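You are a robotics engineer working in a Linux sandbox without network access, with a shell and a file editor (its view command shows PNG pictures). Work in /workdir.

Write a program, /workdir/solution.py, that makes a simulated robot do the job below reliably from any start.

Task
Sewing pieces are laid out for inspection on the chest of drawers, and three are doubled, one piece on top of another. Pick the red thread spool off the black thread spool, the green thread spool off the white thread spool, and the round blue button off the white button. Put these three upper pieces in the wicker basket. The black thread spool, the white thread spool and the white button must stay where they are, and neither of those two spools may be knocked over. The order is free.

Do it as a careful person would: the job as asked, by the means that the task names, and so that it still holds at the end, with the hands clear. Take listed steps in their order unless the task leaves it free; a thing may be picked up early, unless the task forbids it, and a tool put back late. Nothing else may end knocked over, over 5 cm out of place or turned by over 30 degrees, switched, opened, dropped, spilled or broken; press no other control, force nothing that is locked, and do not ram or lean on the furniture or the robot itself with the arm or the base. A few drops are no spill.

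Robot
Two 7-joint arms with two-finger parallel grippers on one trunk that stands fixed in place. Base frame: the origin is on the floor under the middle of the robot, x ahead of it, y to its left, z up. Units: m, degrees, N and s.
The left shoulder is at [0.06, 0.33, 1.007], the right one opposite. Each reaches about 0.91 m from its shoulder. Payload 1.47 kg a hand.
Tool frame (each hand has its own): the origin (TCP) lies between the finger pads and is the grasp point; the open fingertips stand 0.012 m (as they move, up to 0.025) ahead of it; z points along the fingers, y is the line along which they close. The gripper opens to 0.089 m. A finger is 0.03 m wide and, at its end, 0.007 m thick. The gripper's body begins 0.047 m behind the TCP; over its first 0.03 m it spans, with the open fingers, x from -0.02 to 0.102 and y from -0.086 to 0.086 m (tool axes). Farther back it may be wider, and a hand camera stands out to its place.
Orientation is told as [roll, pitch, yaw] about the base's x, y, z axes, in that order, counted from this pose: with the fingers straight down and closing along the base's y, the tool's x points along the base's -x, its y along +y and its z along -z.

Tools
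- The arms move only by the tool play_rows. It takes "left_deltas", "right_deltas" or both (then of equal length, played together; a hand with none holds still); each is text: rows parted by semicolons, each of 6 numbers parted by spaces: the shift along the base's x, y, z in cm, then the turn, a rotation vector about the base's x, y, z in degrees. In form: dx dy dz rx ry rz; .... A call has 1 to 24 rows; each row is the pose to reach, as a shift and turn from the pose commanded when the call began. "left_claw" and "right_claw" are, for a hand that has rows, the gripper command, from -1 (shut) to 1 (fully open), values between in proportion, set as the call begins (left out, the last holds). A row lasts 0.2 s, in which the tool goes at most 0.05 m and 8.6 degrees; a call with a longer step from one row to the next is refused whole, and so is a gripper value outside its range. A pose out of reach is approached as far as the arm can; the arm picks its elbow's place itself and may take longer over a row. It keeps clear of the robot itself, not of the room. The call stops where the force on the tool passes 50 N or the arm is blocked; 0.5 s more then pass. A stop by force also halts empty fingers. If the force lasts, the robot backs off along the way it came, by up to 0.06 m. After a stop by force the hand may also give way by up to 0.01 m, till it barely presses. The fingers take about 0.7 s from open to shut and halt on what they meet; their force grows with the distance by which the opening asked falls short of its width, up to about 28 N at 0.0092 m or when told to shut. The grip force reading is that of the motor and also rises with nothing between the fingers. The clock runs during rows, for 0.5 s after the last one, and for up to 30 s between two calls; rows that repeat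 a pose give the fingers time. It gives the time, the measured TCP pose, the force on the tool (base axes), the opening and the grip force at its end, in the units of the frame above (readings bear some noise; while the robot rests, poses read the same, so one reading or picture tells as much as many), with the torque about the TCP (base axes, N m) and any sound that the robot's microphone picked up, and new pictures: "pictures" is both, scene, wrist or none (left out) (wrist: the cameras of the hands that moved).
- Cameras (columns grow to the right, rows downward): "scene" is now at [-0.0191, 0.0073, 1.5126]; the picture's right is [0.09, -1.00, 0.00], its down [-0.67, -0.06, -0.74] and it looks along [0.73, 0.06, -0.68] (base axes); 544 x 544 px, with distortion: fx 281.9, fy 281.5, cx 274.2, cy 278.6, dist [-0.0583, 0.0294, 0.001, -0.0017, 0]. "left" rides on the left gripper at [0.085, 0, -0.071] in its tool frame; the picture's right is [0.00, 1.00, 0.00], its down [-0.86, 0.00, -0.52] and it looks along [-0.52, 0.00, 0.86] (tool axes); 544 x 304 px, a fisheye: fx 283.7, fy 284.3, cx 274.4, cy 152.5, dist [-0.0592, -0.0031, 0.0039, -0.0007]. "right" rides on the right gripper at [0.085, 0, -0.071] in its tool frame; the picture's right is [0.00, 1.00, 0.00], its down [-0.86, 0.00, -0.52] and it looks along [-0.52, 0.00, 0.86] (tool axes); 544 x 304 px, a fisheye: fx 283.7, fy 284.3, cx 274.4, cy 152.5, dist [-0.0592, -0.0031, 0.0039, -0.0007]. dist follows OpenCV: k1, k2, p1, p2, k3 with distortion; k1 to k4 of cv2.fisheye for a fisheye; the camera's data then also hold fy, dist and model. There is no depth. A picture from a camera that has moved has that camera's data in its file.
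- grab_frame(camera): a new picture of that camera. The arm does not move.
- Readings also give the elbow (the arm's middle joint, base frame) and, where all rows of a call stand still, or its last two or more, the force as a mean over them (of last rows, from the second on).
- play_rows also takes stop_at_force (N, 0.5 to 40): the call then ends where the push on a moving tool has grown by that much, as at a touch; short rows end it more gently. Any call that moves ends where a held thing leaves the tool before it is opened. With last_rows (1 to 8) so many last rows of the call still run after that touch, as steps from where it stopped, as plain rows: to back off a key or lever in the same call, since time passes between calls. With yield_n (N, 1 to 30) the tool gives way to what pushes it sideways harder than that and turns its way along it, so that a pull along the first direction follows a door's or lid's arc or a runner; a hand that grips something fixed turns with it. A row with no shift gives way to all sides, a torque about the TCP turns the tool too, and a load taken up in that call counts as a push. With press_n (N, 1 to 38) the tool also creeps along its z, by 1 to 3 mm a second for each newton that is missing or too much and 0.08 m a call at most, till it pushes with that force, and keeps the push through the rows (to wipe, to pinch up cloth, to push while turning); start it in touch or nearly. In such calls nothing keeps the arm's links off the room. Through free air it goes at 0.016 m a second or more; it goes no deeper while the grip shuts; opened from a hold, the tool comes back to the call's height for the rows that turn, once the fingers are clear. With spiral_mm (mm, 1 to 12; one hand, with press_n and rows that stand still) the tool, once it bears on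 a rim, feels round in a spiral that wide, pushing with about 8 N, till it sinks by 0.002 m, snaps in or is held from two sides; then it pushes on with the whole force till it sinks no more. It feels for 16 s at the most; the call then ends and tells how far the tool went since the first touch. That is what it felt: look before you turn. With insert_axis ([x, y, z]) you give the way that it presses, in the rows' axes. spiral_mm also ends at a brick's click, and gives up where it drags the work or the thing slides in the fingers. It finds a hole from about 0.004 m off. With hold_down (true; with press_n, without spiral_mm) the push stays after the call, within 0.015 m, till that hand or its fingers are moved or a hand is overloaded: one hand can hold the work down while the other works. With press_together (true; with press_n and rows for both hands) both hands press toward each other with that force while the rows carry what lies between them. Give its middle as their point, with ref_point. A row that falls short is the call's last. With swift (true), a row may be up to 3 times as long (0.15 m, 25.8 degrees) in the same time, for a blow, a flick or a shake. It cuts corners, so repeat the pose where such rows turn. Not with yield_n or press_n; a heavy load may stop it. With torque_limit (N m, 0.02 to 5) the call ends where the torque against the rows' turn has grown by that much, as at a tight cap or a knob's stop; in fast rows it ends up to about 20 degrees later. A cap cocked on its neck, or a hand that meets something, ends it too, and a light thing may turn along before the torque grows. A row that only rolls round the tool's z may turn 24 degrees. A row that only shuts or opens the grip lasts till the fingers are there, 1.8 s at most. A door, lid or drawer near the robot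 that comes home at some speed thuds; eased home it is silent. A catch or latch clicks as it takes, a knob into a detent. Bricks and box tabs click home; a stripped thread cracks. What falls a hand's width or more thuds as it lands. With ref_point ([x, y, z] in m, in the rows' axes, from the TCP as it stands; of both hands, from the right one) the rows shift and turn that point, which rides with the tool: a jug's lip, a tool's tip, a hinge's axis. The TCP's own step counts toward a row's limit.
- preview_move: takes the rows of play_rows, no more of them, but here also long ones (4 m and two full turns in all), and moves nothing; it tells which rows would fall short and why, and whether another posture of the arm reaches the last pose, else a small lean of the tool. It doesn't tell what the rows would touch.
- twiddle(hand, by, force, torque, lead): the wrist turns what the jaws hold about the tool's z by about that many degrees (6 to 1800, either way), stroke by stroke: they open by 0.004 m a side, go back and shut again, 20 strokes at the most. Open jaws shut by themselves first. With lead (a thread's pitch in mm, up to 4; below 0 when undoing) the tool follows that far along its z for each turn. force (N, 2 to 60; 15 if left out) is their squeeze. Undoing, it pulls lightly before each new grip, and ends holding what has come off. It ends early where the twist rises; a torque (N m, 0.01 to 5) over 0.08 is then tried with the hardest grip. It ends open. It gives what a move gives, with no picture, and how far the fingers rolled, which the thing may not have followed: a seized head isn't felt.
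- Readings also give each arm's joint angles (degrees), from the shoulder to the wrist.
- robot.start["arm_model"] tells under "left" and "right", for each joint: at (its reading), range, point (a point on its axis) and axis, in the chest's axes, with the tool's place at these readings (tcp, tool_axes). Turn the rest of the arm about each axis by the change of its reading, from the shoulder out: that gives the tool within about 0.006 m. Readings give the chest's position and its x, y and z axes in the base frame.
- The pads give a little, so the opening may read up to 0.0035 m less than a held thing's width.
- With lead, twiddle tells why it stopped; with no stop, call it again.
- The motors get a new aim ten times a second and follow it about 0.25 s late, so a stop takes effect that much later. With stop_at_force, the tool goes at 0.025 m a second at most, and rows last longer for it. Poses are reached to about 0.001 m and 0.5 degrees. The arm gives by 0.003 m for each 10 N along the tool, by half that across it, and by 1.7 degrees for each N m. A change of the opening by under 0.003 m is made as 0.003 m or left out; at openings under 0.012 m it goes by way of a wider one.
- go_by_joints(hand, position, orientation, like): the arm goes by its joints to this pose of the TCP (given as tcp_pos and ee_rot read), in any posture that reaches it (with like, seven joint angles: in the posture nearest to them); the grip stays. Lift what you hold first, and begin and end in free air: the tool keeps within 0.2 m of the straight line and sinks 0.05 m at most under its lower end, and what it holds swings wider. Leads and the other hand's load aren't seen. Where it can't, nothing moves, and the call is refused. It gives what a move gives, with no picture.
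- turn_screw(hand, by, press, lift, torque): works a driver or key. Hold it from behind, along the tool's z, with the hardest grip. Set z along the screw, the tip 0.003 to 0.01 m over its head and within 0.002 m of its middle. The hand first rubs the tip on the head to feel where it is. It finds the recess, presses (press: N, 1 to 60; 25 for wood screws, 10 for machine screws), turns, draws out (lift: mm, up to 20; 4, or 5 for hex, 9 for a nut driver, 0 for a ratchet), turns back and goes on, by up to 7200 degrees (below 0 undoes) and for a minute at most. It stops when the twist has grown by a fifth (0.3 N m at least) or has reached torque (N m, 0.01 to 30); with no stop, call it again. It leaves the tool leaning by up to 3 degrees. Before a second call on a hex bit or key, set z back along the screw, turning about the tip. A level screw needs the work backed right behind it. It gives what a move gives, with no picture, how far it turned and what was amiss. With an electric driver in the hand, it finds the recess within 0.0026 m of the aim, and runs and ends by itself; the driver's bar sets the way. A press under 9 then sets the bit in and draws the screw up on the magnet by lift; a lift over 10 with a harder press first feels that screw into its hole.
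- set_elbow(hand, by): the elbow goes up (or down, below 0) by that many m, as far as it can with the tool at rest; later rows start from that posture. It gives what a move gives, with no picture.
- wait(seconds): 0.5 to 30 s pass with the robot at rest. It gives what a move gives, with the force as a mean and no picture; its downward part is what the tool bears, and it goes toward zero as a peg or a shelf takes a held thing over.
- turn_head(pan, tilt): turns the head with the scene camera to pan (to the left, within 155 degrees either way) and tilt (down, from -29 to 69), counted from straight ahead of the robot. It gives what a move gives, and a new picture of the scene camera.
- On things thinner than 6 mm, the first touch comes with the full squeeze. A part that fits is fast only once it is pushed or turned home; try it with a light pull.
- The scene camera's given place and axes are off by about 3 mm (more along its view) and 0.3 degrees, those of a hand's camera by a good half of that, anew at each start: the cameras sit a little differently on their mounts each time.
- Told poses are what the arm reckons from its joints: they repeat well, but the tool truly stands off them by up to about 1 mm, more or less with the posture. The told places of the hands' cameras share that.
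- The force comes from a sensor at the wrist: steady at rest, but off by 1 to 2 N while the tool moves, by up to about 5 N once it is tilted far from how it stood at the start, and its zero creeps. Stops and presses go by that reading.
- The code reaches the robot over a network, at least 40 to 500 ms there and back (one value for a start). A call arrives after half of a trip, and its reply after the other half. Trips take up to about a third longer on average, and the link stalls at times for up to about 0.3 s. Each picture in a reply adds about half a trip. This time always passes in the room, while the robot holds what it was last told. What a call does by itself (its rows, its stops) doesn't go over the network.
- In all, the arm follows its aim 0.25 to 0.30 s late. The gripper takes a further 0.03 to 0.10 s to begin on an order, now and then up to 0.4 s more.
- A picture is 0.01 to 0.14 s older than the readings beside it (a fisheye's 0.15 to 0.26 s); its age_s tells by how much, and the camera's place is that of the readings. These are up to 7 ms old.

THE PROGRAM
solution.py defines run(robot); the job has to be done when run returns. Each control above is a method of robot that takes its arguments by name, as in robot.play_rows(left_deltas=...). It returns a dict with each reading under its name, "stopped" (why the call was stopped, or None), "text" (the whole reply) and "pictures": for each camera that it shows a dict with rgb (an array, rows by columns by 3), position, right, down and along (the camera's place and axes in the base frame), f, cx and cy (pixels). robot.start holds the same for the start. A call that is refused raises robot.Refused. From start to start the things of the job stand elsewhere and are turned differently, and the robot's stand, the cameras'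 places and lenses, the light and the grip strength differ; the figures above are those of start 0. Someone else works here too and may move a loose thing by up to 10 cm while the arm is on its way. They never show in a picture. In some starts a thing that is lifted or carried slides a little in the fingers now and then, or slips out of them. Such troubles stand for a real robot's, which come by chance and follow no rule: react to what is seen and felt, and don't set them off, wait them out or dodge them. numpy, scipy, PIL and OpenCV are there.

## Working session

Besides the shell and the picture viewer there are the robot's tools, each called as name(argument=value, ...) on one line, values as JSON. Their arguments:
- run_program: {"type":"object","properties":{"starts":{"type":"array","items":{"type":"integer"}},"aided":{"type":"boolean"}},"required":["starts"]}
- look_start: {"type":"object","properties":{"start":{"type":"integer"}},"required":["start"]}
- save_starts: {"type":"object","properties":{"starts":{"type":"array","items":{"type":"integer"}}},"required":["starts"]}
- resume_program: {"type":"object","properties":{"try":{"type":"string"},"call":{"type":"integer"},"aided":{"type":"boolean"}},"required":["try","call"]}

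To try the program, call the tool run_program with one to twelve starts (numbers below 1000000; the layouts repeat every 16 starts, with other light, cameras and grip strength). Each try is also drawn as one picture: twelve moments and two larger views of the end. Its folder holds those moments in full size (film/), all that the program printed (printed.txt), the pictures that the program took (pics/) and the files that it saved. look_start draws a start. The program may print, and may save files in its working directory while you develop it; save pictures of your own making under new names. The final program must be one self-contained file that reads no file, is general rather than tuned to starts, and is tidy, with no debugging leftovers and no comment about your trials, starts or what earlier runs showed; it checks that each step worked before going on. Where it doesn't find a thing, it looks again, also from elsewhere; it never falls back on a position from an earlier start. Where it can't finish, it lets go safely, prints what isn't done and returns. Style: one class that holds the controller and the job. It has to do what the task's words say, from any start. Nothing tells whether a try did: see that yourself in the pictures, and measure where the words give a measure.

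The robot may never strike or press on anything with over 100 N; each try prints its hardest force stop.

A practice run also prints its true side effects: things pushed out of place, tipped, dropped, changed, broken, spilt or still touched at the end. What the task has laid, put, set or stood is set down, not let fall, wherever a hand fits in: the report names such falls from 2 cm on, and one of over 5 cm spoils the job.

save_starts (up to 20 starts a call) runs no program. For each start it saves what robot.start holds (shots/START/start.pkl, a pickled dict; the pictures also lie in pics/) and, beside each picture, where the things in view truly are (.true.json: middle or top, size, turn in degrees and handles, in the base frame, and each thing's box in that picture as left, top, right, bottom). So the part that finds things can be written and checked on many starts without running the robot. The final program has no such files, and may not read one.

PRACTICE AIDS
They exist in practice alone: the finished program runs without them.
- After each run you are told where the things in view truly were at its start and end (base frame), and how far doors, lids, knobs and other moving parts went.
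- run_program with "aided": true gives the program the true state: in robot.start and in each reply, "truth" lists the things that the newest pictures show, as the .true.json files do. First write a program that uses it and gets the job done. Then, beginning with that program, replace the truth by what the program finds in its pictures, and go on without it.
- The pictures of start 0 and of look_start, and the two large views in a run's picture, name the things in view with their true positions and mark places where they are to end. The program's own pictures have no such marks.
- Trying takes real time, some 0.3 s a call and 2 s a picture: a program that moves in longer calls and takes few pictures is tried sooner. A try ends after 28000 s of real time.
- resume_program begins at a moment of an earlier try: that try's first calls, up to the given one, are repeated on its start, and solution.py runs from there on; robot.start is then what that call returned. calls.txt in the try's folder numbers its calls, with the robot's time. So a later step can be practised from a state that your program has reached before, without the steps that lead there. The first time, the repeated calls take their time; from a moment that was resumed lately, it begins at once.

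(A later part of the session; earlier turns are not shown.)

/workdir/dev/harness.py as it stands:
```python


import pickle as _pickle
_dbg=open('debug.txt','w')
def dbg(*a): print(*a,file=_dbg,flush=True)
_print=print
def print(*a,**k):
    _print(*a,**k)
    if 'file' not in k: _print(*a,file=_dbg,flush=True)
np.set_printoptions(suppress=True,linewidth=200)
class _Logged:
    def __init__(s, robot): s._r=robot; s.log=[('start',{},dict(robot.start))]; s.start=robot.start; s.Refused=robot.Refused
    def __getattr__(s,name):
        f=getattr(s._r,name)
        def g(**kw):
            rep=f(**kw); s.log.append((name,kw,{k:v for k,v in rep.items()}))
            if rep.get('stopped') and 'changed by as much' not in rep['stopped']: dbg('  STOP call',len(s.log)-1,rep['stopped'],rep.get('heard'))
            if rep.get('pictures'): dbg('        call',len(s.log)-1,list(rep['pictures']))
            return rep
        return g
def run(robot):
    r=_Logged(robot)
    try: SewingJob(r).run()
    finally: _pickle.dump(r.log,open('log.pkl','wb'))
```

View /workdir/dev/sheet.png

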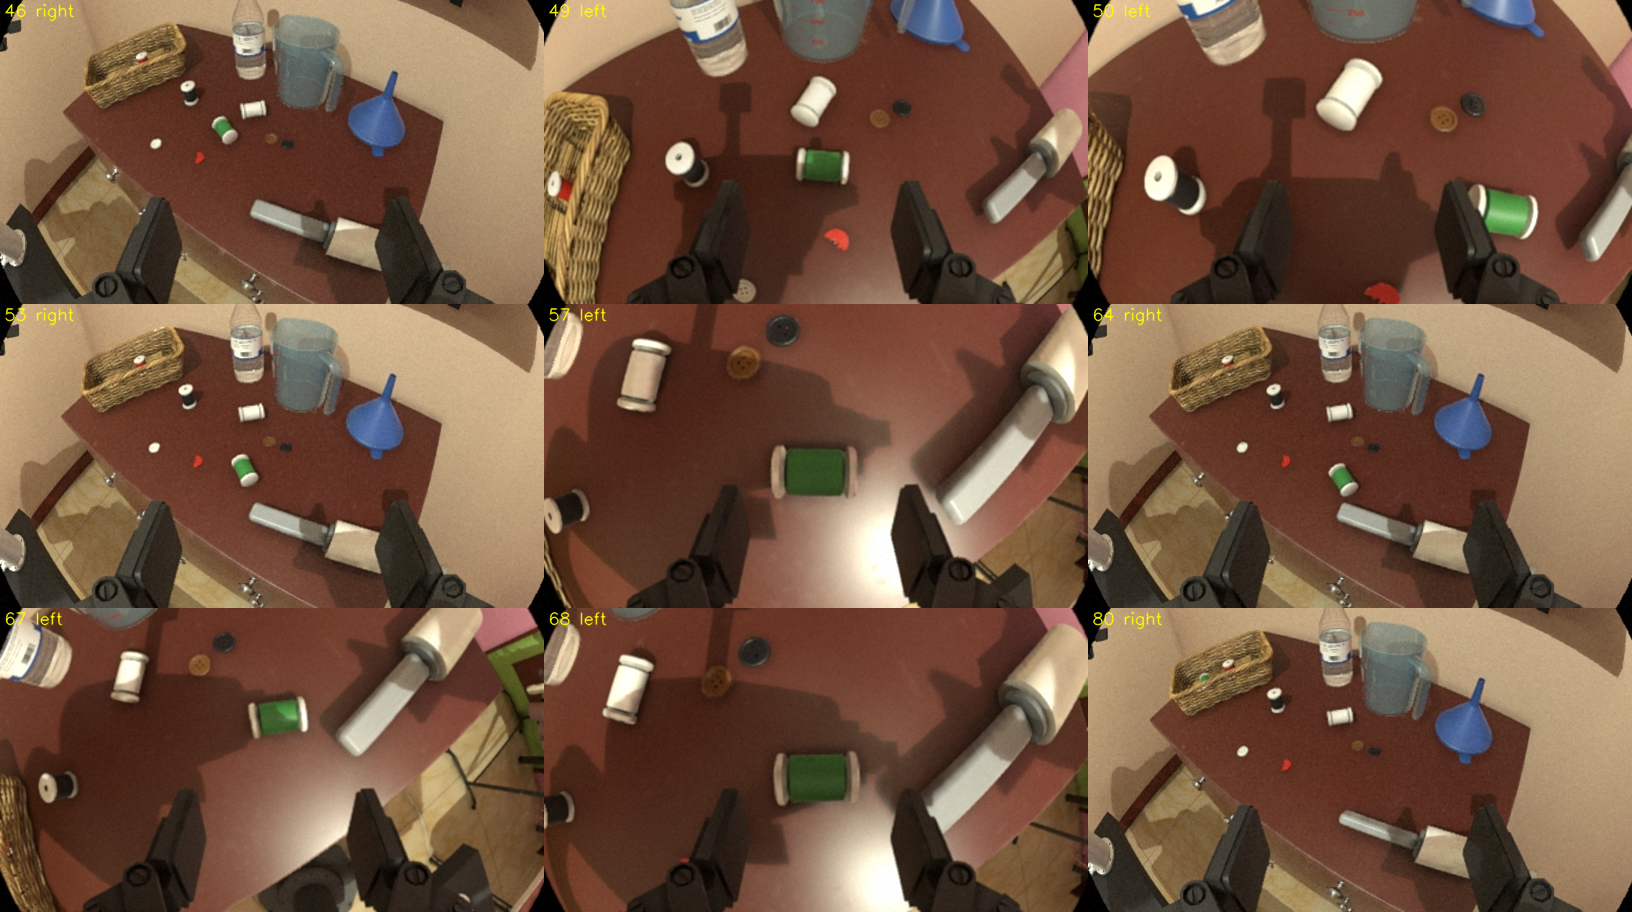

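```bash
cd /workdir/dev; cat job.py harness.py > ../solution.py
```

```text
(no output)
```

run_program(starts=[100,101,102,103,104,105,106,107,108,109,110,111])

```text
start 100: the program ran to its end; ended at 121 s after 45 calls; force stops 0; side effects: none; picture: runs/032_start100/film.png
truly, at the start (base frame, m): button middle [0.611, -0.1, 0.955], turned 180.0 degrees; peg basket middle [0.583, 0.148, 0.99], turned -94.0 degrees; thread spool middle [0.731, -0.08, 1.014], turned 180.0 degrees; thread spool middle [0.731, -0.18, 1.014], turned 180.0 degrees; thread spool middle [0.731, -0.08, 0.971], turned 180.0 degrees; thread spool middle [0.731, -0.18, 0.971], turned 180.0 degrees; clothes peg middle [0.551, 0.105, 0.963], turned 85.0 degrees; sprung jaw of the clothes peg middle [0.559, 0.11, 0.963], turned to -0.0 degrees (shut 0.0, open 16.0); sprung jaw of the clothes peg middle [0.556, 0.185, 0.963], turned to -0.0 degrees (shut 0.0, open 16.0); clothes peg middle [0.568, 0.104, 0.963], turned 89.0 degrees; clothes peg middle [0.563, 0.19, 0.963], turned -91.0 degrees; sprung jaw of the clothes peg middle [0.575, 0.11, 0.963], turned to -0.0 degrees (shut 0.0, open 16.0); sprung jaw of the clothes peg middle [0.573, 0.183, 0.963], turned to -0.0 degrees (shut 0.0, open 16.0); clothes peg middle [0.585, 0.105, 0.963], turned 85.0 degrees; clothes peg middle [0.58, 0.188, 0.963], turned -94.0 degrees; sprung jaw of the clothes peg middle [0.593, 0.11, 0.963], turned to -0.0 degrees (shut 0.0, open 16.0)
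truly, at the end (base frame, m): button middle [0.587, 0.147, 0.97], turned -162.0 degrees; peg basket middle [0.583, 0.148, 0.99], turned -94.0 degrees; thread spool middle [0.578, 0.103, 0.989], turned -173.0 degrees; thread spool middle [0.589, 0.192, 0.989], turned -178.0 degrees; thread spool middle [0.731, -0.08, 0.971], turned 180.0 degrees; thread spool middle [0.731, -0.181, 0.971], turned -180.0 degrees; button middle [0.611, -0.1, 0.952], turned 180.0 degrees; lint roller middle [0.577, -0.379, 0.976], turned -80.0 degrees; roll of the lint roller middle [0.586, -0.432, 0.976], turned to -0.0 degrees (shut 0.0, open 360.0); clothes peg middle [0.523, 0.199, 0.963], turned 87.0 degrees; sprung jaw of the clothes peg middle [0.53, 0.204, 0.963], turned to -0.0 degrees (shut 0.0, open 16.0); clothes peg middle [0.54, 0.196, 0.963], turned 88.0 degrees; sprung jaw of the clothes peg middle [0.547, 0.202, 0.963], turned to -0.0 degrees (shut 0.0, open 16.0); sprung jaw of the clothes peg middle [0.556, 0.185, 0.963], turned to -0.0 degrees (shut 0.0, open 16.0); clothes peg middle [0.563, 0.19, 0.963], turned -91.0 degrees; sprung jaw of the clothes peg middle [0.573, 0.183, 0.963], turned to -0.0 degrees (shut 0.0, open 16.0)
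truly, parts that move: sprung jaw of the clothes peg turns from 0 (shut) to 16 (open) degrees: -0 at the start, -0 to -0 on the way, -0 at the end; sprung jaw of the clothes peg turns from 0 (shut) to 16 (open) degrees: -0 at the start, -0 to -0 on the way, -0 at the end; sprung jaw of the clothes peg turns from 0 (shut) to 16 (open) degrees: -0 at the start, -0 to -0 on the way, -0 at the end; sprung jaw of the clothes peg turns from 0 (shut) to 16 (open) degrees: -0 at the start, -0 to -0 on the way, -0 at the end; sprung jaw of the clothes peg turns from 0 (shut) to 16 (open) degrees: -0 at the start, -0 to -0 on the way, -0 at the end; roll of the lint roller turns from 0 (shut) to 360 (open) degrees: -0 at the start, -0 to -0 on the way, -0 at the end; sprung jaw of the clothes peg turns from 0 (shut) to 16 (open) degrees: -0 at the start, -0 to -0 on the way, -0 at the end; sprung jaw of the clothes peg turns from 0 (shut) to 16 (open) degrees: -0 at the start, -0 to -0 on the way, -0 at the end
Done: all three upper pieces are in the basket.

start 101: the program ran to its end; ended at 115 s after 47 calls; force stops 0; side effects: none; picture: runs/032_start101/film.png
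truly, at the start (base frame, m): button middle [0.57, -0.043, 0.955], turned 180.0 degrees; peg basket middle [0.689, 0.171, 0.99], turned 150.0 degrees; thread spool middle [0.69, -0.023, 1.014], turned 180.0 degrees; thread spool middle [0.69, -0.123, 1.014], turned 180.0 degrees; thread spool middle [0.69, -0.023, 0.971], turned 180.0 degrees; thread spool middle [0.69, -0.123, 0.971], turned 180.0 degrees; broken half button middle [0.592, -0.136, 0.952], turned -150.0 degrees; lint roller middle [0.577, -0.379, 0.976], turned -80.0 degrees; button middle [0.69, -0.215, 0.952], turned -80.0 degrees; button middle [0.695, -0.245, 0.952], turned -130.0 degrees; roll of the lint roller middle [0.586, -0.432, 0.976], turned to -0.0 degrees (shut 0.0, open 360.0)
truly, at the end (base frame, m): button middle [0.668, 0.184, 0.97], turned -109.0 degrees; peg basket middle [0.689, 0.171, 0.99], turned 150.0 degrees; thread spool middle [0.707, 0.158, 0.989], turned -116.0 degrees; thread spool middle [0.628, 0.205, 0.989], turned -172.0 degrees; thread spool middle [0.69, -0.023, 0.971], turned 180.0 degrees; thread spool middle [0.69, -0.123, 0.971], turned 180.0 degrees; button middle [0.57, -0.043, 0.952], turned 180.0 degrees; lint roller middle [0.577, -0.379, 0.976], turned -80.0 degrees; roll of the lint roller middle [0.586, -0.432, 0.976], turned to -0.0 degrees (shut 0.0, open 360.0); clothes peg middle [0.667, 0.229, 0.963], turned 151.0 degrees; sprung jaw of the clothes peg middle [0.665, 0.238, 0.963], turned to -0.0 degrees (shut 0.0, open 16.0); clothes peg middle [0.679, 0.242, 0.963], turned 149.0 degrees; sprung jaw of the clothes peg middle [0.678, 0.25, 0.963], turned to -0.0 degrees (shut 0.0, open 16.0); sprung jaw of the clothes peg middle [0.666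, 0.209, 0.963], turned to -0.0 degrees (shut 0.0, open 16.0); clothes peg middle [0.664, 0.218, 0.963], turned -31.0 degrees; clothes peg middle [0.657, 0.203, 0.963], turned -27.0 degrees
truly, parts that move: roll of the lint roller turns from 0 (shut) to 360 (open) degrees: -0 at the start, -0 to -0 on the way, -0 at the end; sprung jaw of the clothes peg turns from 0 (shut) to 16 (open) degrees: -0 at the start, -0 to -0 on the way, -0 at the end; sprung jaw of the clothes peg turns from 0 (shut) to 16 (open) degrees: -0 at the start, -0 to -0 on the way, -0 at the end; sprung jaw of the clothes peg turns from 0 (shut) to 16 (open) degrees: -0 at the start, -0 to -0 on the way, -0 at the end; sprung jaw of the clothes peg turns from 0 (shut) to 16 (open) degrees: -0 at the start, -0 to -0 on the way, -0 at the end; sprung jaw of the clothes peg turns from 0 (shut) to 16 (open) degrees: -0 at the start, -0 to -0 on the way, -0 at the end; sprung jaw of the clothes peg turns from 0 (shut) to 16 (open) degrees: -0 at the start, -0 to -0 on the way, -0 at the end; sprung jaw of the clothes peg turns from 0 (shut) to 16 (open) degrees: -0 at the start, -0 to -0 on the way, -0 at the end
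Done: all three upper pieces are in the basket.

start 102: the program ran to its end; ended at 225 s after 83 calls; force stops 0; side effects: none; picture: runs/032_start102/film.png
truly, at the start (base frame, m): button middle [0.563, -0.1, 0.955], turned 180.0 degrees; peg basket middle [0.686, 0.202, 0.99], turned 159.0 degrees; thread spool middle [0.683, -0.08, 1.014], turned 180.0 degrees; thread spool middle [0.683, -0.18, 1.014], turned 180.0 degrees; thread spool middle [0.683, -0.08, 0.971], turned -180.0 degrees; thread spool middle [0.683, -0.18, 0.971], turned -180.0 degrees; broken half button middle [0.585, -0.193, 0.952], turned -150.0 degrees; lint roller middle [0.627, -0.379, 0.976], turned -80.0 degrees
truly, at the end (base frame, m): button middle [0.644, 0.221, 0.97], turned 145.0 degrees; peg basket middle [0.686, 0.202, 0.99], turned 159.0 degrees; thread spool middle [0.719, 0.189, 0.989], turned -159.0 degrees; thread spool middle [0.666, 0.172, 0.977], turned -139.0 degrees; thread spool middle [0.683, -0.08, 0.971], turned 180.0 degrees; thread spool middle [0.683, -0.18, 0.971], turned -180.0 degrees; button middle [0.563, -0.1, 0.952], turned 180.0 degrees; lint roller middle [0.627, -0.379, 0.976], turned -80.0 degrees; roll of the lint roller middle [0.636, -0.432, 0.976], turned to -0.0 degrees (shut 0.0, open 360.0); sprung jaw of the clothes peg middle [0.652, 0.265, 0.963], turned to -0.0 degrees (shut 0.0, open 16.0); clothes peg middle [0.655, 0.256, 0.963], turned 160.0 degrees; clothes peg middle [0.665, 0.27, 0.963], turned 158.0 degrees; sprung jaw of the clothes peg middle [0.663, 0.279, 0.963], turned to -0.0 degrees (shut 0.0, open 16.0); clothes peg middle [0.655, 0.245, 0.963], turned -22.0 degrees; sprung jaw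 of the clothes peg middle [0.657, 0.236, 0.963], turned to -0.0 degrees (shut 0.0, open 16.0); clothes peg middle [0.649, 0.229, 0.963], turned -19.0 degrees
truly, parts that move: roll of the lint roller turns from 0 (shut) to 360 (open) degrees: -0 at the start, -0 to -0 on the way, -0 at the end; sprung jaw of the clothes peg turns from 0 (shut) to 16 (open) degrees: -0 at the start, -0 to -0 on the way, -0 at the end; sprung jaw of the clothes peg turns from 0 (shut) to 16 (open) degrees: -0 at the start, -0 to -0 on the way, -0 at the end; sprung jaw of the clothes peg turns from 0 (shut) to 16 (open) degrees: -0 at the start, -0 to -0 on the way, -0 at the end; sprung jaw of the clothes peg turns from 0 (shut) to 16 (open) degrees: -0 at the start, -0 to -0 on the way, -0 at the end; sprung jaw of the clothes peg turns from 0 (shut) to 16 (open) degrees: -0 at the start, -0 to -0 on the way, -0 at the end; sprung jaw of the clothes peg turns from 0 (shut) to 16 (open) degrees: -0 at the start, -0 to -0 on the way, -0 at the end; top chest drawer slides from 0 (shut) to 343 (open) mm: 0 at the start, 0 to 0 on the way, 0 at the end
Setback: stopped in row 5 (left hand): the held thing left the tool; the commanded pose is now the measured one
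Setback: the blue button is no longer there
Setback: stopped in row 7 (left hand): the held thing left the tool; the commanded pose is now the measured one
Setback: stopped in row 5 (left hand): the held thing left the tool; the commanded pose is now the measured one
Done: all three upper pieces are in the basket.

start 103: the program ran to its end; ended at 111 s after 45 calls; force stops 0; side effects: none; picture: runs/032_start103/film.png
truly, at the start (base frame, m): button middle [0.57, 0.03, 0.955], turned 180.0 degrees; peg basket middle [0.65, 0.22, 0.99], turned -180.0 degrees; thread spool middle [0.69, 0.05, 1.014], turned 180.0 degrees; thread spool middle [0.69, -0.05, 1.014], turned 180.0 degrees; thread spool middle [0.69, 0.05, 0.971], turned 180.0 degrees; thread spool middle [0.69, -0.05, 0.971], turned -180.0 degrees; broken half button middle [0.592, -0.063, 0.952], turned -150.0 degrees; clothes peg middle [0.604, 0.157, 0.963], turned -179.0 degrees; sprung jaw of the clothes peg middle [0.598, 0.164, 0.963], turned to -0.0 degrees (shut 0.0, open 16.0); sprung jaw of the clothes peg middle [0.612, 0.191, 0.963], turned to -0.0 degrees (shut 0.0, open 16.0); clothes peg middle [0.606, 0.197, 0.963], turned 2.0 degrees; sprung jaw of the clothes peg middle [0.616, 0.174, 0.963], turned to -0.0 degrees (shut 0.0, open 16.0); clothes peg middle [0.61, 0.181, 0.963], turned 0.0 degrees; clothes peg middle [0.602, 0.259, 0.963], turned -179.0 degrees; sprung jaw of the clothes peg middle [0.613, 0.208, 0.963], turned to -0.0 degrees (shut 0.0, open 16.0); clothes peg middle [0.608, 0.215, 0.963], turned -1.0 degrees
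truly, at the end (base frame, m): button middle [0.625, 0.223, 0.97], turned 146.0 degrees; peg basket middle [0.65, 0.22, 0.99], turned -180.0 degrees; thread spool middle [0.685, 0.221, 0.989], turned -161.0 degrees; thread spool middle [0.577, 0.221, 0.989], turned -145.0 degrees; thread spool middle [0.69, 0.05, 0.971], turned 180.0 degrees; thread spool middle [0.69, -0.05, 0.971], turned 180.0 degrees; button middle [0.571, 0.032, 0.952], turned 180.0 degrees; lint roller middle [0.577, -0.379, 0.976], turned -80.0 degrees; roll of the lint roller middle [0.586, -0.432, 0.976], turned to -0.0 degrees (shut 0.0, open 360.0); sprung jaw of the clothes peg middle [0.6, 0.284, 0.963], turned to -0.0 degrees (shut 0.0, open 16.0); sprung jaw of the clothes peg middle [0.596, 0.266, 0.963], turned to -0.0 degrees (shut 0.0, open 16.0); clothes peg middle [0.606, 0.277, 0.963], turned 179.0 degrees; clothes peg middle [0.602, 0.259, 0.963], turned -179.0 degrees; clothes peg middle [0.606, 0.249, 0.963], turned -1.0 degrees; sprung jaw of the clothes peg middle [0.611, 0.242, 0.963], turned to -0.0 degrees (shut 0.0, open 16.0); clothes peg middle [0.606, 0.232, 0.963], turned 2.0 degrees
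truly, parts that move: sprung jaw of the clothes peg turns from 0 (shut) to 16 (open) degrees: -0 at the start, -0 to -0 on the way, -0 at the end; sprung jaw of the clothes peg turns from 0 (shut) to 16 (open) degrees: -0 at the start, -0 to -0 on the way, -0 at the end; sprung jaw of the clothes peg turns from 0 (shut) to 16 (open) degrees: -0 at the start, -0 to -0 on the way, -0 at the end; sprung jaw of the clothes peg turns from 0 (shut) to 16 (open) degrees: -0 at the start, -0 to -0 on the way, -0 at the end; roll of the lint roller turns from 0 (shut) to 360 (open) degrees: -0 at the start, -0 to -0 on the way, -0 at the end; sprung jaw of the clothes peg turns from 0 (shut) to 16 (open) degrees: -0 at the start, -0 to -0 on the way, -0 at the end; sprung jaw of the clothes peg turns from 0 (shut) to 16 (open) degrees: -0 at the start, -0 to -0 on the way, -0 at the end; sprung jaw of the clothes peg turns from 0 (shut) to 16 (open) degrees: -0 at the start, -0 to -0 on the way, -0 at the end
Done: all three upper pieces are in the basket.

start 104: the program ran to its end; ended at 111 s after 45 calls; force stops 0; side effects: none; picture: runs/032_start104/film.png
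truly, at the start (base frame, m): button middle [0.57, -0.023, 0.955], turned 180.0 degrees; peg basket middle [0.589, 0.168, 0.99], turned 178.0 degrees; thread spool middle [0.69, -0.003, 1.014], turned 180.0 degrees; thread spool middle [0.69, -0.103, 1.014], turned 180.0 degrees; thread spool middle [0.69, -0.003, 0.971], turned 180.0 degrees; thread spool middle [0.69, -0.103, 0.971], turned 180.0 degrees; sprung jaw of the clothes peg middle [0.535, 0.113, 0.963], turned to -0.0 degrees (shut 0.0, open 16.0); clothes peg middle [0.541, 0.106, 0.963], turned 179.0 degrees; clothes peg middle [0.542, 0.209, 0.963], turned 179.0 degrees; sprung jaw of the clothes peg middle [0.536, 0.215, 0.963], turned to -0.0 degrees (shut 0.0, open 16.0); clothes peg middle [0.544, 0.146, 0.963], turned 1.0 degrees; sprung jaw of the clothes peg middle [0.55, 0.14, 0.963], turned to -0.0 degrees (shut 0.0, open 16.0); sprung jaw of the clothes peg middle [0.551, 0.174, 0.963], turned to -0.0 degrees (shut 0.0, open 16.0); sprung jaw of the clothes peg middle [0.552, 0.157, 0.963], turned to -0.0 degrees (shut 0.0, open 16.0); clothes peg middle [0.547, 0.164, 0.963], turned -3.0 degrees; clothes peg middle [0.545, 0.181, 0.963], turned 1.0 degrees
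truly, at the end (base frame, m): button middle [0.611, 0.17, 0.97], turned 147.0 degrees; peg basket middle [0.589, 0.168, 0.99], turned 178.0 degrees; thread spool middle [0.639, 0.17, 0.989], turned -147.0 degrees; thread spool middle [0.532, 0.168, 0.989], turned -150.0 degrees; thread spool middle [0.69, -0.003, 0.971], turned 180.0 degrees; thread spool middle [0.69, -0.103, 0.971], turned 180.0 degrees; button middle [0.57, -0.023, 0.952], turned 180.0 degrees; lint roller middle [0.577, -0.379, 0.976], turned -80.0 degrees; roll of the lint roller middle [0.586, -0.432, 0.976], turned to -0.0 degrees (shut 0.0, open 360.0); sprung jaw of the clothes peg middle [0.541, 0.233, 0.963], turned to -0.0 degrees (shut 0.0, open 16.0); clothes peg middle [0.547, 0.226, 0.963], turned 177.0 degrees; sprung jaw of the clothes peg middle [0.536, 0.215, 0.963], turned to -0.0 degrees (shut 0.0, open 16.0); clothes peg middle [0.542, 0.209, 0.963], turned 179.0 degrees; clothes peg middle [0.545, 0.198, 0.963], turned -3.0 degrees; sprung jaw of the clothes peg middle [0.551, 0.191, 0.963], turned to -0.0 degrees (shut 0.0, open 16.0); clothes peg middle [0.545, 0.181, 0.963], turned 1.0 degrees
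truly, parts that move: sprung jaw of the clothes peg turns from 0 (shut) to 16 (open) degrees: -0 at the start, -0 to -0 on the way, -0 at the end; sprung jaw of the clothes peg turns from 0 (shut) to 16 (open) degrees: -0 at the start, -0 to -0 on the way, -0 at the end; sprung jaw of the clothes peg turns from 0 (shut) to 16 (open) degrees: -0 at the start, -0 to -0 on the way, -0 at the end; sprung jaw of the clothes peg turns from 0 (shut) to 16 (open) degrees: -0 at the start, -0 to -0 on the way, -0 at the end; sprung jaw of the clothes peg turns from 0 (shut) to 16 (open) degrees: -0 at the start, -0 to -0 on the way, -0 at the end; sprung jaw of the clothes peg turns from 0 (shut) to 16 (open) degrees: -0 at the start, -0 to -0 on the way, -0 at the end; sprung jaw of the clothes peg turns from 0 (shut) to 16 (open) degrees: -0 at the start, -0 to -0 on the way, -0 at the end; roll of the lint roller turns from 0 (shut) to 360 (open) degrees: -0 at the start, -0 to -0 on the way, -0 at the end
Done: all three upper pieces are in the basket.

start 105: the program ran to its end; ended at 123 s after 46 calls; force stops 0; side effects: none; picture: runs/032_start105/film.png
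truly, at the start (base frame, m): button middle [0.57, -0.074, 0.955], turned 180.0 degrees; peg basket middle [0.647, 0.175, 0.99], turned -161.0 degrees; thread spool middle [0.69, -0.054, 1.014], turned 180.0 degrees; thread spool middle [0.69, -0.154, 1.014], turned 180.0 degrees; thread spool middle [0.69, -0.054, 0.971], turned 180.0 degrees; thread spool middle [0.69, -0.154, 0.971], turned -180.0 degrees; clothes peg middle [0.588, 0.196, 0.963], turned -160.0 degrees; sprung jaw of the clothes peg middle [0.581, 0.201, 0.963], turned to -0.0 degrees (shut 0.0, open 16.0); clothes peg middle [0.587, 0.214, 0.963], turned -162.0 degrees; sprung jaw of the clothes peg middle [0.579, 0.219, 0.963], turned to -0.0 degrees (shut 0.0, open 16.0); sprung jaw of the clothes peg middle [0.616, 0.105, 0.963], turned to -0.0 degrees (shut 0.0, open 16.0); sprung jaw of the clothes peg middle [0.603, 0.183, 0.963], turned to -0.0 degrees (shut 0.0, open 16.0); clothes peg middle [0.595, 0.187, 0.963], turned 18.0 degrees; clothes peg middle [0.601, 0.172, 0.963], turned 22.0 degrees; sprung jaw of the clothes peg middle [0.609, 0.167, 0.963], turned to -0.0 degrees (shut 0.0, open 16.0); clothes peg middle [0.624, 0.101, 0.963], turned -160.0 degrees
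truly, at the end (base frame, m): button middle [0.648, 0.175, 0.97], turned 173.0 degrees; peg basket middle [0.647, 0.175, 0.99], turned -161.0 degrees; thread spool middle [0.687, 0.192, 0.989], turned 169.0 degrees; thread spool middle [0.597, 0.166, 0.989], turned -158.0 degrees; thread spool middle [0.69, -0.054, 0.971], turned -180.0 degrees; thread spool middle [0.69, -0.154, 0.971], turned -180.0 degrees; button middle [0.57, -0.074, 0.952], turned 180.0 degrees; lint roller middle [0.577, -0.379, 0.976], turned -80.0 degrees; roll of the lint roller middle [0.586, -0.432, 0.976], turned to -0.0 degrees (shut 0.0, open 360.0); clothes peg middle [0.587, 0.214, 0.963], turned -162.0 degrees; sprung jaw of the clothes peg middle [0.581, 0.201, 0.963], turned to -0.0 degrees (shut 0.0, open 16.0); clothes peg middle [0.588, 0.196, 0.963], turned -160.0 degrees; clothes peg middle [0.595, 0.187, 0.963], turned 18.0 degrees; sprung jaw of the clothes peg middle [0.603, 0.183, 0.963], turned to -0.0 degrees (shut 0.0, open 16.0); clothes peg middle [0.601, 0.171, 0.963], turned 22.0 degrees; sprung jaw of the clothes peg middle [0.609, 0.167, 0.963], turned to -0.0 degrees (shut 0.0, open 16.0)
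truly, parts that move: sprung jaw of the clothes peg turns from 0 (shut) to 16 (open) degrees: -0 at the start, -0 to -0 on the way, -0 at the end; sprung jaw of the clothes peg turns from 0 (shut) to 16 (open) degrees: -0 at the start, -0 to -0 on the way, -0 at the end; sprung jaw of the clothes peg turns from 0 (shut) to 16 (open) degrees: -0 at the start, -0 to -0 on the way, -0 at the end; sprung jaw of the clothes peg turns from 0 (shut) to 16 (open) degrees: -0 at the start, -0 to -0 on the way, -0 at the end; sprung jaw of the clothes peg turns from 0 (shut) to 16 (open) degrees: -0 at the start, -0 to -0 on the way, -0 at the end; roll of the lint roller turns from 0 (shut) to 360 (open) degrees: -0 at the start, -0 to -0 on the way, -0 at the end; sprung jaw of the clothes peg turns from 0 (shut) to 16 (open) degrees: -0 at the start, -0 to -0 on the way, -0 at the end; sprung jaw of the clothes peg turns from 0 (shut) to 16 (open) degrees: -0 at the start, -0 to -0 on the way, -0 at the end
Done: all three upper pieces are in the basket.

start 106: the program ran to its end; ended at 114 s after 45 calls; force stops 0; side effects: none; picture: runs/032_start106/film.png
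truly, at the start (base frame, m): button middle [0.57, -0.005, 0.955], turned 180.0 degrees; peg basket middle [0.656, 0.166, 0.99], turned 14.0 degrees; thread spool middle [0.69, 0.015, 1.014], turned 180.0 degrees; thread spool middle [0.69, -0.085, 1.014], turned 180.0 degrees; thread spool middle [0.69, 0.015, 0.971], turned 180.0 degrees; thread spool middle [0.69, -0.085, 0.971], turned -180.0 degrees; broken half button middle [0.592, -0.098, 0.952], turned -150.0 degrees; sprung jaw of the clothes peg middle [0.592, 0.198, 0.963], turned to -0.0 degrees (shut 0.0, open 16.0); clothes peg middle [0.6, 0.193, 0.963], turned -166.0 degrees; sprung jaw of the clothes peg middle [0.599, 0.183, 0.963], turned to -0.0 degrees (shut 0.0, open 16.0); clothes peg middle [0.607, 0.177, 0.963], turned -168.0 degrees; sprung jaw of the clothes peg middle [0.597, 0.217, 0.963], turned to -0.0 degrees (shut 0.0, open 16.0); clothes peg middle [0.604, 0.212, 0.963], turned -164.0 degrees; sprung jaw of the clothes peg middle [0.608, 0.167, 0.963], turned to -0.0 degrees (shut 0.0, open 16.0); clothes peg middle [0.616, 0.162, 0.963], turned -166.0 degrees; sprung jaw of the clothes peg middle [0.615, 0.116, 0.963], turned to -0.0 degrees (shut 0.0, open 16.0)
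truly, at the end (base frame, m): button middle [0.628, 0.163, 0.97], turned -151.0 degrees; peg basket middle [0.656, 0.166, 0.99], turned 14.0 degrees; thread spool middle [0.674, 0.18, 0.989], turned -178.0 degrees; thread spool middle [0.703, 0.182, 0.989], turned -145.0 degrees; thread spool middle [0.69, 0.015, 0.971], turned 180.0 degrees; thread spool middle [0.69, -0.085, 0.971], turned 180.0 degrees; button middle [0.568, -0.006, 0.952], turned 180.0 degrees; lint roller middle [0.577, -0.429, 0.976], turned -80.0 degrees; roll of the lint roller middle [0.586, -0.482, 0.976], turned to -0.0 degrees (shut 0.0, open 360.0); sprung jaw of the clothes peg middle [0.597, 0.217, 0.963], turned to -0.0 degrees (shut 0.0, open 16.0); clothes peg middle [0.604, 0.212, 0.963], turned -164.0 degrees; sprung jaw of the clothes peg middle [0.592, 0.198, 0.963], turned to -0.0 degrees (shut 0.0, open 16.0); clothes peg middle [0.6, 0.193, 0.963], turned -166.0 degrees; sprung jaw of the clothes peg middle [0.599, 0.183, 0.963], turned to -0.0 degrees (shut 0.0, open 16.0); clothes peg middle [0.607, 0.177, 0.963], turned -168.0 degrees; sprung jaw of the clothes peg middle [0.608, 0.166, 0.963], turned to -0.0 degrees (shut 0.0, open 16.0)
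truly, parts that move: sprung jaw of the clothes peg turns from 0 (shut) to 16 (open) degrees: -0 at the start, -0 to -0 on the way, -0 at the end; sprung jaw of the clothes peg turns from 0 (shut) to 16 (open) degrees: -0 at the start, -0 to -0 on the way, -0 at the end; sprung jaw of the clothes peg turns from 0 (shut) to 16 (open) degrees: -0 at the start, -0 to -0 on the way, -0 at the end; sprung jaw of the clothes peg turns from 0 (shut) to 16 (open) degrees: -0 at the start, -0 to -0 on the way, -0 at the end; sprung jaw of the clothes peg turns from 0 (shut) to 16 (open) degrees: -0 at the start, -0 to -0 on the way, -0 at the end; roll of the lint roller turns from 0 (shut) to 360 (open) degrees: -0 at the start, -0 to -0 on the way, -0 at the end; sprung jaw of the clothes peg turns from 0 (shut) to 16 (open) degrees: -0 at the start, -0 to -0 on the way, -0 at the end; sprung jaw of the clothes peg turns from 0 (shut) to 16 (open) degrees: -0 at the start, -0 to -0 on the way, -0 at the end
Done: all three upper pieces are in the basket.

start 107: the program ran to its end; ended at 122 s after 46 calls; force stops 0; side effects: none; picture: runs/032_start107/film.png
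truly, at the start (base frame, m): button middle [0.57, -0.1, 0.955], turned 180.0 degrees; peg basket middle [0.656, 0.187, 0.99], turned 52.0 degrees; thread spool middle [0.69, -0.08, 1.014], turned 180.0 degrees; thread spool middle [0.69, -0.18, 1.014], turned 180.0 degrees; thread spool middle [0.69, -0.08, 0.971], turned 180.0 degrees; thread spool middle [0.69, -0.18, 0.971], turned -180.0 degrees; sprung jaw of the clothes peg middle [0.601, 0.165, 0.963], turned to -0.0 degrees (shut 0.0, open 16.0); clothes peg middle [0.61, 0.165, 0.963], turned -130.0 degrees; sprung jaw of the clothes peg middle [0.618, 0.158, 0.963], turned to -0.0 degrees (shut 0.0, open 16.0); clothes peg middle [0.627, 0.159, 0.963], turned -128.0 degrees; clothes peg middle [0.636, 0.152, 0.963], turned 52.0 degrees; sprung jaw of the clothes peg middle [0.645, 0.153, 0.963], turned to -0.0 degrees (shut 0.0, open 16.0); clothes peg middle [0.648, 0.141, 0.963], turned 55.0 degrees; sprung jaw of the clothes peg middle [0.641, 0.243, 0.963], turned to -0.0 degrees (shut 0.0, open 16.0); sprung jaw of the clothes peg middle [0.655, 0.122, 0.963], turned to -0.0 degrees (shut 0.0, open 16.0); sprung jaw of the clothes peg middle [0.657, 0.141, 0.963], turned to -0.0 degrees (shut 0.0, open 16.0)
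truly, at the end (base frame, m): button middle [0.657, 0.187, 0.97], turned -142.0 degrees; peg basket middle [0.656, 0.187, 0.99], turned 52.0 degrees; thread spool middle [0.677, 0.224, 0.989], turned -157.0 degrees; thread spool middle [0.622, 0.163, 0.989], turned 149.0 degrees; thread spool middle [0.69, -0.08, 0.971], turned 180.0 degrees; thread spool middle [0.69, -0.18, 0.972], turned 180.0 degrees; button middle [0.57, -0.1, 0.952], turned -180.0 degrees; lint roller middle [0.627, -0.379, 0.976], turned -80.0 degrees; roll of the lint roller middle [0.636, -0.432, 0.976], turned to -0.0 degrees (shut 0.0, open 360.0); clothes peg middle [0.635, 0.262, 0.963], turned 53.0 degrees; sprung jaw of the clothes peg middle [0.644, 0.262, 0.963], turned to -0.0 degrees (shut 0.0, open 16.0); clothes peg middle [0.65, 0.243, 0.963], turned -128.0 degrees; clothes peg middle [0.595, 0.173, 0.963], turned -127.0 degrees; sprung jaw of the clothes peg middle [0.601, 0.165, 0.963], turned to -0.0 degrees (shut 0.0, open 16.0); sprung jaw of the clothes peg middle [0.657, 0.236, 0.963], turned to -0.0 degrees (shut 0.0, open 16.0); clothes peg middle [0.61, 0.165, 0.963], turned -130.0 degrees
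truly, parts that move: sprung jaw of the clothes peg turns from 0 (shut) to 16 (open) degrees: -0 at the start, -0 to -0 on the way, -0 at the end; sprung jaw of the clothes peg turns from 0 (shut) to 16 (open) degrees: -0 at the start, -0 to -0 on the way, -0 at the end; sprung jaw of the clothes peg turns from 0 (shut) to 16 (open) degrees: -0 at the start, -0 to -0 on the way, -0 at the end; sprung jaw of the clothes peg turns from 0 (shut) to 16 (open) degrees: -0 at the start, -0 to -0 on the way, -0 at the end; sprung jaw of the clothes peg turns from 0 (shut) to 16 (open) degrees: -0 at the start, -0 to -0 on the way, -0 at the end; sprung jaw of the clothes peg turns from 0 (shut) to 16 (open) degrees: -0 at the start, -0 to -0 on the way, -0 at the end; roll of the lint roller turns from 0 (shut) to 360 (open) degrees: -0 at the start, -0 to -0 on the way, -0 at the end; sprung jaw of the clothes peg turns from 0 (shut) to 16 (open) degrees: -0 at the start, -0 to -0 on the way, -0 at the end
Done: all three upper pieces are in the basket.

start 108: the program ran to its end; ended at 177 s after 57 calls; force stops 0; side effects: none; picture: runs/032_start108/film.png
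truly, at the start (base frame, m): button middle [0.513, -0.15, 0.955], turned 180.0 degrees; peg basket middle [0.653, 0.15, 0.99], turned 6.0 degrees; thread spool middle [0.633, -0.13, 1.014], turned 180.0 degrees; thread spool middle [0.633, -0.23, 1.014], turned 180.0 degrees; thread spool middle [0.633, -0.13, 0.971], turned 180.0 degrees; thread spool middle [0.633, -0.23, 0.971], turned 180.0 degrees; clothes peg middle [0.601, 0.184, 0.963], turned -174.0 degrees; clothes peg middle [0.606, 0.168, 0.963], turned -176.0 degrees; sprung jaw of the clothes peg middle [0.595, 0.191, 0.963], turned to -0.0 degrees (shut 0.0, open 16.0); sprung jaw of the clothes peg middle [0.599, 0.174, 0.963], turned to -0.0 degrees (shut 0.0, open 16.0); sprung jaw of the clothes peg middle [0.606, 0.106, 0.963], turned to -0.0 degrees (shut 0.0, open 16.0); clothes peg middle [0.613, 0.1, 0.963], turned -172.0 degrees; sprung jaw of the clothes peg middle [0.606, 0.089, 0.963], turned to -0.0 degrees (shut 0.0, open 16.0); clothes peg middle [0.612, 0.151, 0.963], turned -174.0 degrees; sprung jaw of the clothes peg middle [0.606, 0.157, 0.963], turned to -0.0 degrees (shut 0.0, open 16.0); clothes peg middle [0.612, 0.082, 0.963], turned -174.0 degrees
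truly, at the end (base frame, m): button middle [0.63, 0.147, 0.97], turned 167.0 degrees; peg basket middle [0.653, 0.15, 0.99], turned 6.0 degrees; thread spool middle [0.655, 0.187, 0.977], turned -120.0 degrees; thread spool middle [0.689, 0.152, 0.989], turned -135.0 degrees; thread spool middle [0.633, -0.13, 0.971], turned -180.0 degrees; thread spool middle [0.633, -0.23, 0.971], turned 180.0 degrees; button middle [0.513, -0.15, 0.952], turned 180.0 degrees; lint roller middle [0.577, -0.429, 0.976], turned -80.0 degrees; roll of the lint roller middle [0.586, -0.482, 0.976], turned to -0.0 degrees (shut 0.0, open 360.0); broken half button middle [0.535, -0.243, 0.952], turned -150.0 degrees; sprung jaw of the clothes peg middle [0.601, 0.209, 0.963], turned to -0.0 degrees (shut 0.0, open 16.0); clothes peg middle [0.608, 0.203, 0.963], turned -171.0 degrees; sprung jaw of the clothes peg middle [0.595, 0.19, 0.963], turned to -0.0 degrees (shut 0.0, open 16.0); button middle [0.638, -0.352, 0.952], turned -130.0 degrees; button middle [0.633, -0.322, 0.952], turned -80.0 degrees; clothes peg middle [0.601, 0.184, 0.963], turned -175.0 degrees
truly, parts that move: sprung jaw of the clothes peg turns from 0 (shut) to 16 (open) degrees: -0 at the start, -0 to -0 on the way, -0 at the end; sprung jaw of the clothes peg turns from 0 (shut) to 16 (open) degrees: -0 at the start, -0 to -0 on the way, -0 at the end; sprung jaw of the clothes peg turns from 0 (shut) to 16 (open) degrees: -0 at the start, -0 to -0 on the way, -0 at the end; sprung jaw of the clothes peg turns from 0 (shut) to 16 (open) degrees: -0 at the start, -0 to -0 on the way, -0 at the end; sprung jaw of the clothes peg turns from 0 (shut) to 16 (open) degrees: -0 at the start, -0 to -0 on the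 way, -0 at the end; roll of the lint roller turns from 0 (shut) to 360 (open) degrees: -0 at the start, -0 to -0 on the way, -0 at the end; sprung jaw of the clothes peg turns from 0 (shut) to 16 (open) degrees: -0 at the start, -0 to -0 on the way, -0 at the end; top chest drawer slides from 0 (shut) to 343 (open) mm: 0 at the start, 0 to 0 on the way, 0 at the end
Setback: stopped in row 5 (left hand): the held thing left the tool; the commanded pose is now the measured one
Done: all three upper pieces are in the basket.

start 109: the program ran to its end; ended at 111 s after 46 calls; force stops 0; side effects: none; picture: runs/032_start109/film.png
truly, at the start (base frame, m): button middle [0.57, 0.004, 0.955], turned 180.0 degrees; peg basket middle [0.65, 0.194, 0.99], turned -180.0 degrees; thread spool middle [0.69, 0.024, 1.014], turned 180.0 degrees; thread spool middle [0.69, -0.076, 1.014], turned 180.0 degrees; thread spool middle [0.69, 0.024, 0.971], turned 180.0 degrees; thread spool middle [0.69, -0.076, 0.971], turned -180.0 degrees; sprung jaw of the clothes peg middle [0.598, 0.138, 0.963], turned to -0.0 degrees (shut 0.0, open 16.0); clothes peg middle [0.604, 0.131, 0.963], turned -179.0 degrees; clothes peg middle [0.602, 0.233, 0.963], turned -179.0 degrees; sprung jaw of the clothes peg middle [0.596, 0.24, 0.963], turned to -0.0 degrees (shut 0.0, open 16.0); sprung jaw of the clothes peg middle [0.612, 0.165, 0.963], turned to -0.0 degrees (shut 0.0, open 16.0); clothes peg middle [0.606, 0.171, 0.963], turned 2.0 degrees; sprung jaw of the clothes peg middle [0.613, 0.182, 0.963], turned to -0.0 degrees (shut 0.0, open 16.0); sprung jaw of the clothes peg middle [0.612, 0.199, 0.963], turned to -0.0 degrees (shut 0.0, open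 16.0); clothes peg middle [0.61, 0.155, 0.963], turned 0.0 degrees; clothes peg middle [0.608, 0.189, 0.963], turned -1.0 degrees
truly, at the end (base frame, m): button middle [0.625, 0.199, 0.97], turned 145.0 degrees; peg basket middle [0.65, 0.194, 0.99], turned 180.0 degrees; thread spool middle [0.682, 0.201, 0.989], turned 171.0 degrees; thread spool middle [0.577, 0.196, 0.989], turned -148.0 degrees; thread spool middle [0.69, 0.024, 0.971], turned -180.0 degrees; thread spool middle [0.69, -0.076, 0.971], turned 180.0 degrees; button middle [0.57, 0.005, 0.952], turned 180.0 degrees; lint roller middle [0.577, -0.379, 0.976], turned -80.0 degrees; roll of the lint roller middle [0.586, -0.432, 0.976], turned to -0.0 degrees (shut 0.0, open 360.0); clothes peg middle [0.606, 0.251, 0.963], turned 179.0 degrees; sprung jaw of the clothes peg middle [0.596, 0.24, 0.963], turned to -0.0 degrees (shut 0.0, open 16.0); clothes peg middle [0.602, 0.233, 0.963], turned -179.0 degrees; clothes peg middle [0.606, 0.223, 0.963], turned -1.0 degrees; sprung jaw of the clothes peg middle [0.611, 0.216, 0.963], turned to -0.0 degrees (shut 0.0, open 16.0); clothes peg middle [0.606, 0.206, 0.963], turned 2.0 degrees; sprung jaw of the clothes peg middle [0.612, 0.199, 0.963], turned to -0.0 degrees (shut 0.0, open 16.0)
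truly, parts that move: sprung jaw of the clothes peg turns from 0 (shut) to 16 (open) degrees: -0 at the start, -0 to -0 on the way, -0 at the end; sprung jaw of the clothes peg turns from 0 (shut) to 16 (open) degrees: -0 at the start, -0 to -0 on the way, -0 at the end; sprung jaw of the clothes peg turns from 0 (shut) to 16 (open) degrees: -0 at the start, -0 to -0 on the way, -0 at the end; sprung jaw of the clothes peg turns from 0 (shut) to 16 (open) degrees: -0 at the start, -0 to -0 on the way, -0 at the end; sprung jaw of the clothes peg turns from 0 (shut) to 16 (open) degrees: -0 at the start, -0 to -0 on the way, -0 at the end; roll of the lint roller turns from 0 (shut) to 360 (open) degrees: -0 at the start, -0 to -0 on the way, -0 at the end; sprung jaw of the clothes peg turns from 0 (shut) to 16 (open) degrees: -0 at the start, -0 to -0 on the way, -0 at the end; sprung jaw of the clothes peg turns from 0 (shut) to 16 (open) degrees: -0 at the start, -0 to -0 on the way, -0 at the end
Done: all three upper pieces are in the basket.

start 110: the program ran to its end; ended at 155 s after 56 calls; force stops 0; side effects: none; picture: runs/032_start110/film.png
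truly, at the start (base frame, m): button middle [0.515, -0.15, 0.955], turned 180.0 degrees; peg basket middle [0.756, 0.119, 0.99], turned 175.0 degrees; thread spool middle [0.635, -0.13, 1.014], turned 180.0 degrees; thread spool middle [0.635, -0.23, 1.014], turned 180.0 degrees; thread spool middle [0.635, -0.13, 0.971], turned 180.0 degrees; thread spool middle [0.635, -0.23, 0.971], turned -180.0 degrees; broken half button middle [0.537, -0.243, 0.952], turned -150.0 degrees; lint roller middle [0.577, -0.429, 0.976], turned -80.0 degrees
truly, at the end (base frame, m): button middle [0.693, 0.127, 0.97], turned -9.0 degrees; peg basket middle [0.756, 0.119, 0.99], turned 175.0 degrees; thread spool middle [0.721, 0.126, 0.989], turned -141.0 degrees; thread spool middle [0.75, 0.122, 0.989], turned -152.0 degrees; thread spool middle [0.635, -0.13, 0.971], turned 180.0 degrees; thread spool middle [0.634, -0.231, 0.971], turned 180.0 degrees; button middle [0.514, -0.151, 0.952], turned -180.0 degrees; lint roller middle [0.577, -0.429, 0.976], turned -80.0 degrees; roll of the lint roller middle [0.586, -0.482, 0.976], turned to -0.0 degrees (shut 0.0, open 360.0); broken half button middle [0.537, -0.243, 0.952], turned -150.0 degrees; button middle [0.64, -0.352, 0.952], turned -130.0 degrees; button middle [0.635, -0.322, 0.952], turned -80.0 degrees; lid middle [0.775, -0.18, 1.16], turned 180.0 degrees; measuring jug middle [0.765, -0.32, 1.022], turned -120.0 degrees; clothes peg middle [0.718, 0.179, 0.963], turned 173.0 degrees; sprung jaw of the clothes peg middle [0.706, 0.17, 0.963], turned to -0.0 degrees (shut 0.0, open 16.0)
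truly, parts that move: roll of the lint roller turns from 0 (shut) to 360 (open) degrees: -0 at the start, -0 to -0 on the way, -0 at the end; sprung jaw of the clothes peg turns from 0 (shut) to 16 (open) degrees: -0 at the start, -0 to -0 on the way, -0 at the end; sprung jaw of the clothes peg turns from 0 (shut) to 16 (open) degrees: -0 at the start, -0 to -0 on the way, -0 at the end; top chest drawer slides from 0 (shut) to 343 (open) mm: 0 at the start, 0 to 0 on the way, 0 at the end; sprung jaw of the clothes peg turns from 0 (shut) to 16 (open) degrees: -0 at the start, -0 to -0 on the way, -0 at the end; sprung jaw of the clothes peg turns from 0 (shut) to 16 (open) degrees: -0 at the start, -0 to -0 on the way, -0 at the end; sprung jaw of the clothes peg turns from 0 (shut) to 16 (open) degrees: -0 at the start, -0 to -0 on the way, -0 at the end; sprung jaw of the clothes peg turns from 0 (shut) to 16 (open) degrees: -0 at the start, -0 to -0 on the way, -0 at the end
Setback: stopped in row 7 (left hand): the held thing left the tool; the commanded pose is now the measured one
Done: all three upper pieces are in the basket.

start 111: the program ran to its end; ended at 114 s after 46 calls; force stops 0; side effects: none; picture: runs/032_start111/film.png
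truly, at the start (base frame, m): button middle [0.541, -0.05, 0.955], turned 180.0 degrees; peg basket middle [0.705, 0.227, 0.99], turned 113.0 degrees; thread spool middle [0.661, -0.03, 1.014], turned 180.0 degrees; thread spool middle [0.661, -0.13, 1.014], turned 180.0 degrees; thread spool middle [0.661, -0.03, 0.971], turned 180.0 degrees; thread spool middle [0.661, -0.13, 0.971], turned 180.0 degrees
truly, at the end (base frame, m): button middle [0.707, 0.225, 0.969], turned -136.0 degrees; peg basket middle [0.705, 0.227, 0.99], turned 113.0 degrees; thread spool middle [0.721, 0.185, 0.989], turned -146.0 degrees; thread spool middle [0.685, 0.265, 0.989], turned -98.0 degrees; thread spool middle [0.661, -0.03, 0.971], turned 180.0 degrees; thread spool middle [0.661, -0.13, 0.971], turned 180.0 degrees; button middle [0.541, -0.05, 0.952], turned 180.0 degrees; roll of the lint roller middle [0.586, -0.382, 0.976], turned to -0.0 degrees (shut 0.0, open 360.0); lint roller middle [0.577, -0.329, 0.976], turned -80.0 degrees; sprung jaw of the clothes peg middle [0.649, 0.24, 0.963], turned to -0.0 degrees (shut 0.0, open 16.0); clothes peg middle [0.653, 0.248, 0.963], turned -66.0 degrees; sprung jaw of the clothes peg middle [0.663, 0.25, 0.963], turned to -0.0 degrees (shut 0.0, open 16.0); clothes peg middle [0.667, 0.258, 0.963], turned -64.0 degrees; sprung jaw of the clothes peg middle [0.679, 0.257, 0.963], turned to -0.0 degrees (shut 0.0, open 16.0); clothes peg middle [0.683, 0.265, 0.963], turned -68.0 degrees; sprung jaw of the clothes peg middle [0.695, 0.264, 0.963], turned to -0.0 degrees (shut 0.0, open 16.0)
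truly, parts that move: roll of the lint roller turns from 0 (shut) to 360 (open) degrees: -0 at the start, -0 to -0 on the way, -0 at the end; sprung jaw of the clothes peg turns from 0 (shut) to 16 (open) degrees: -0 at the start, -0 to -0 on the way, -0 at the end; sprung jaw of the clothes peg turns from 0 (shut) to 16 (open) degrees: -0 at the start, -0 to -0 on the way, -0 at the end; sprung jaw of the clothes peg turns from 0 (shut) to 16 (open) degrees: -0 at the start, -0 to -0 on the way, -0 at the end; sprung jaw of the clothes peg turns from 0 (shut) to 16 (open) degrees: -0 at the start, -0 to -0 on the way, -0 at the end; sprung jaw of the clothes peg turns from 0 (shut) to 16 (open) degrees: -0 at the start, -0 to -0 on the way, -0 at the end; sprung jaw of the clothes peg turns from 0 (shut) to 16 (open) degrees: -0 at the start, -0 to -0 on the way, -0 at the end; sprung jaw of the clothes peg turns from 0 (shut) to 16 (open) degrees: -0 at the start, -0 to -0 on the way, -0 at the end
Done: all three upper pieces are in the basket.
```

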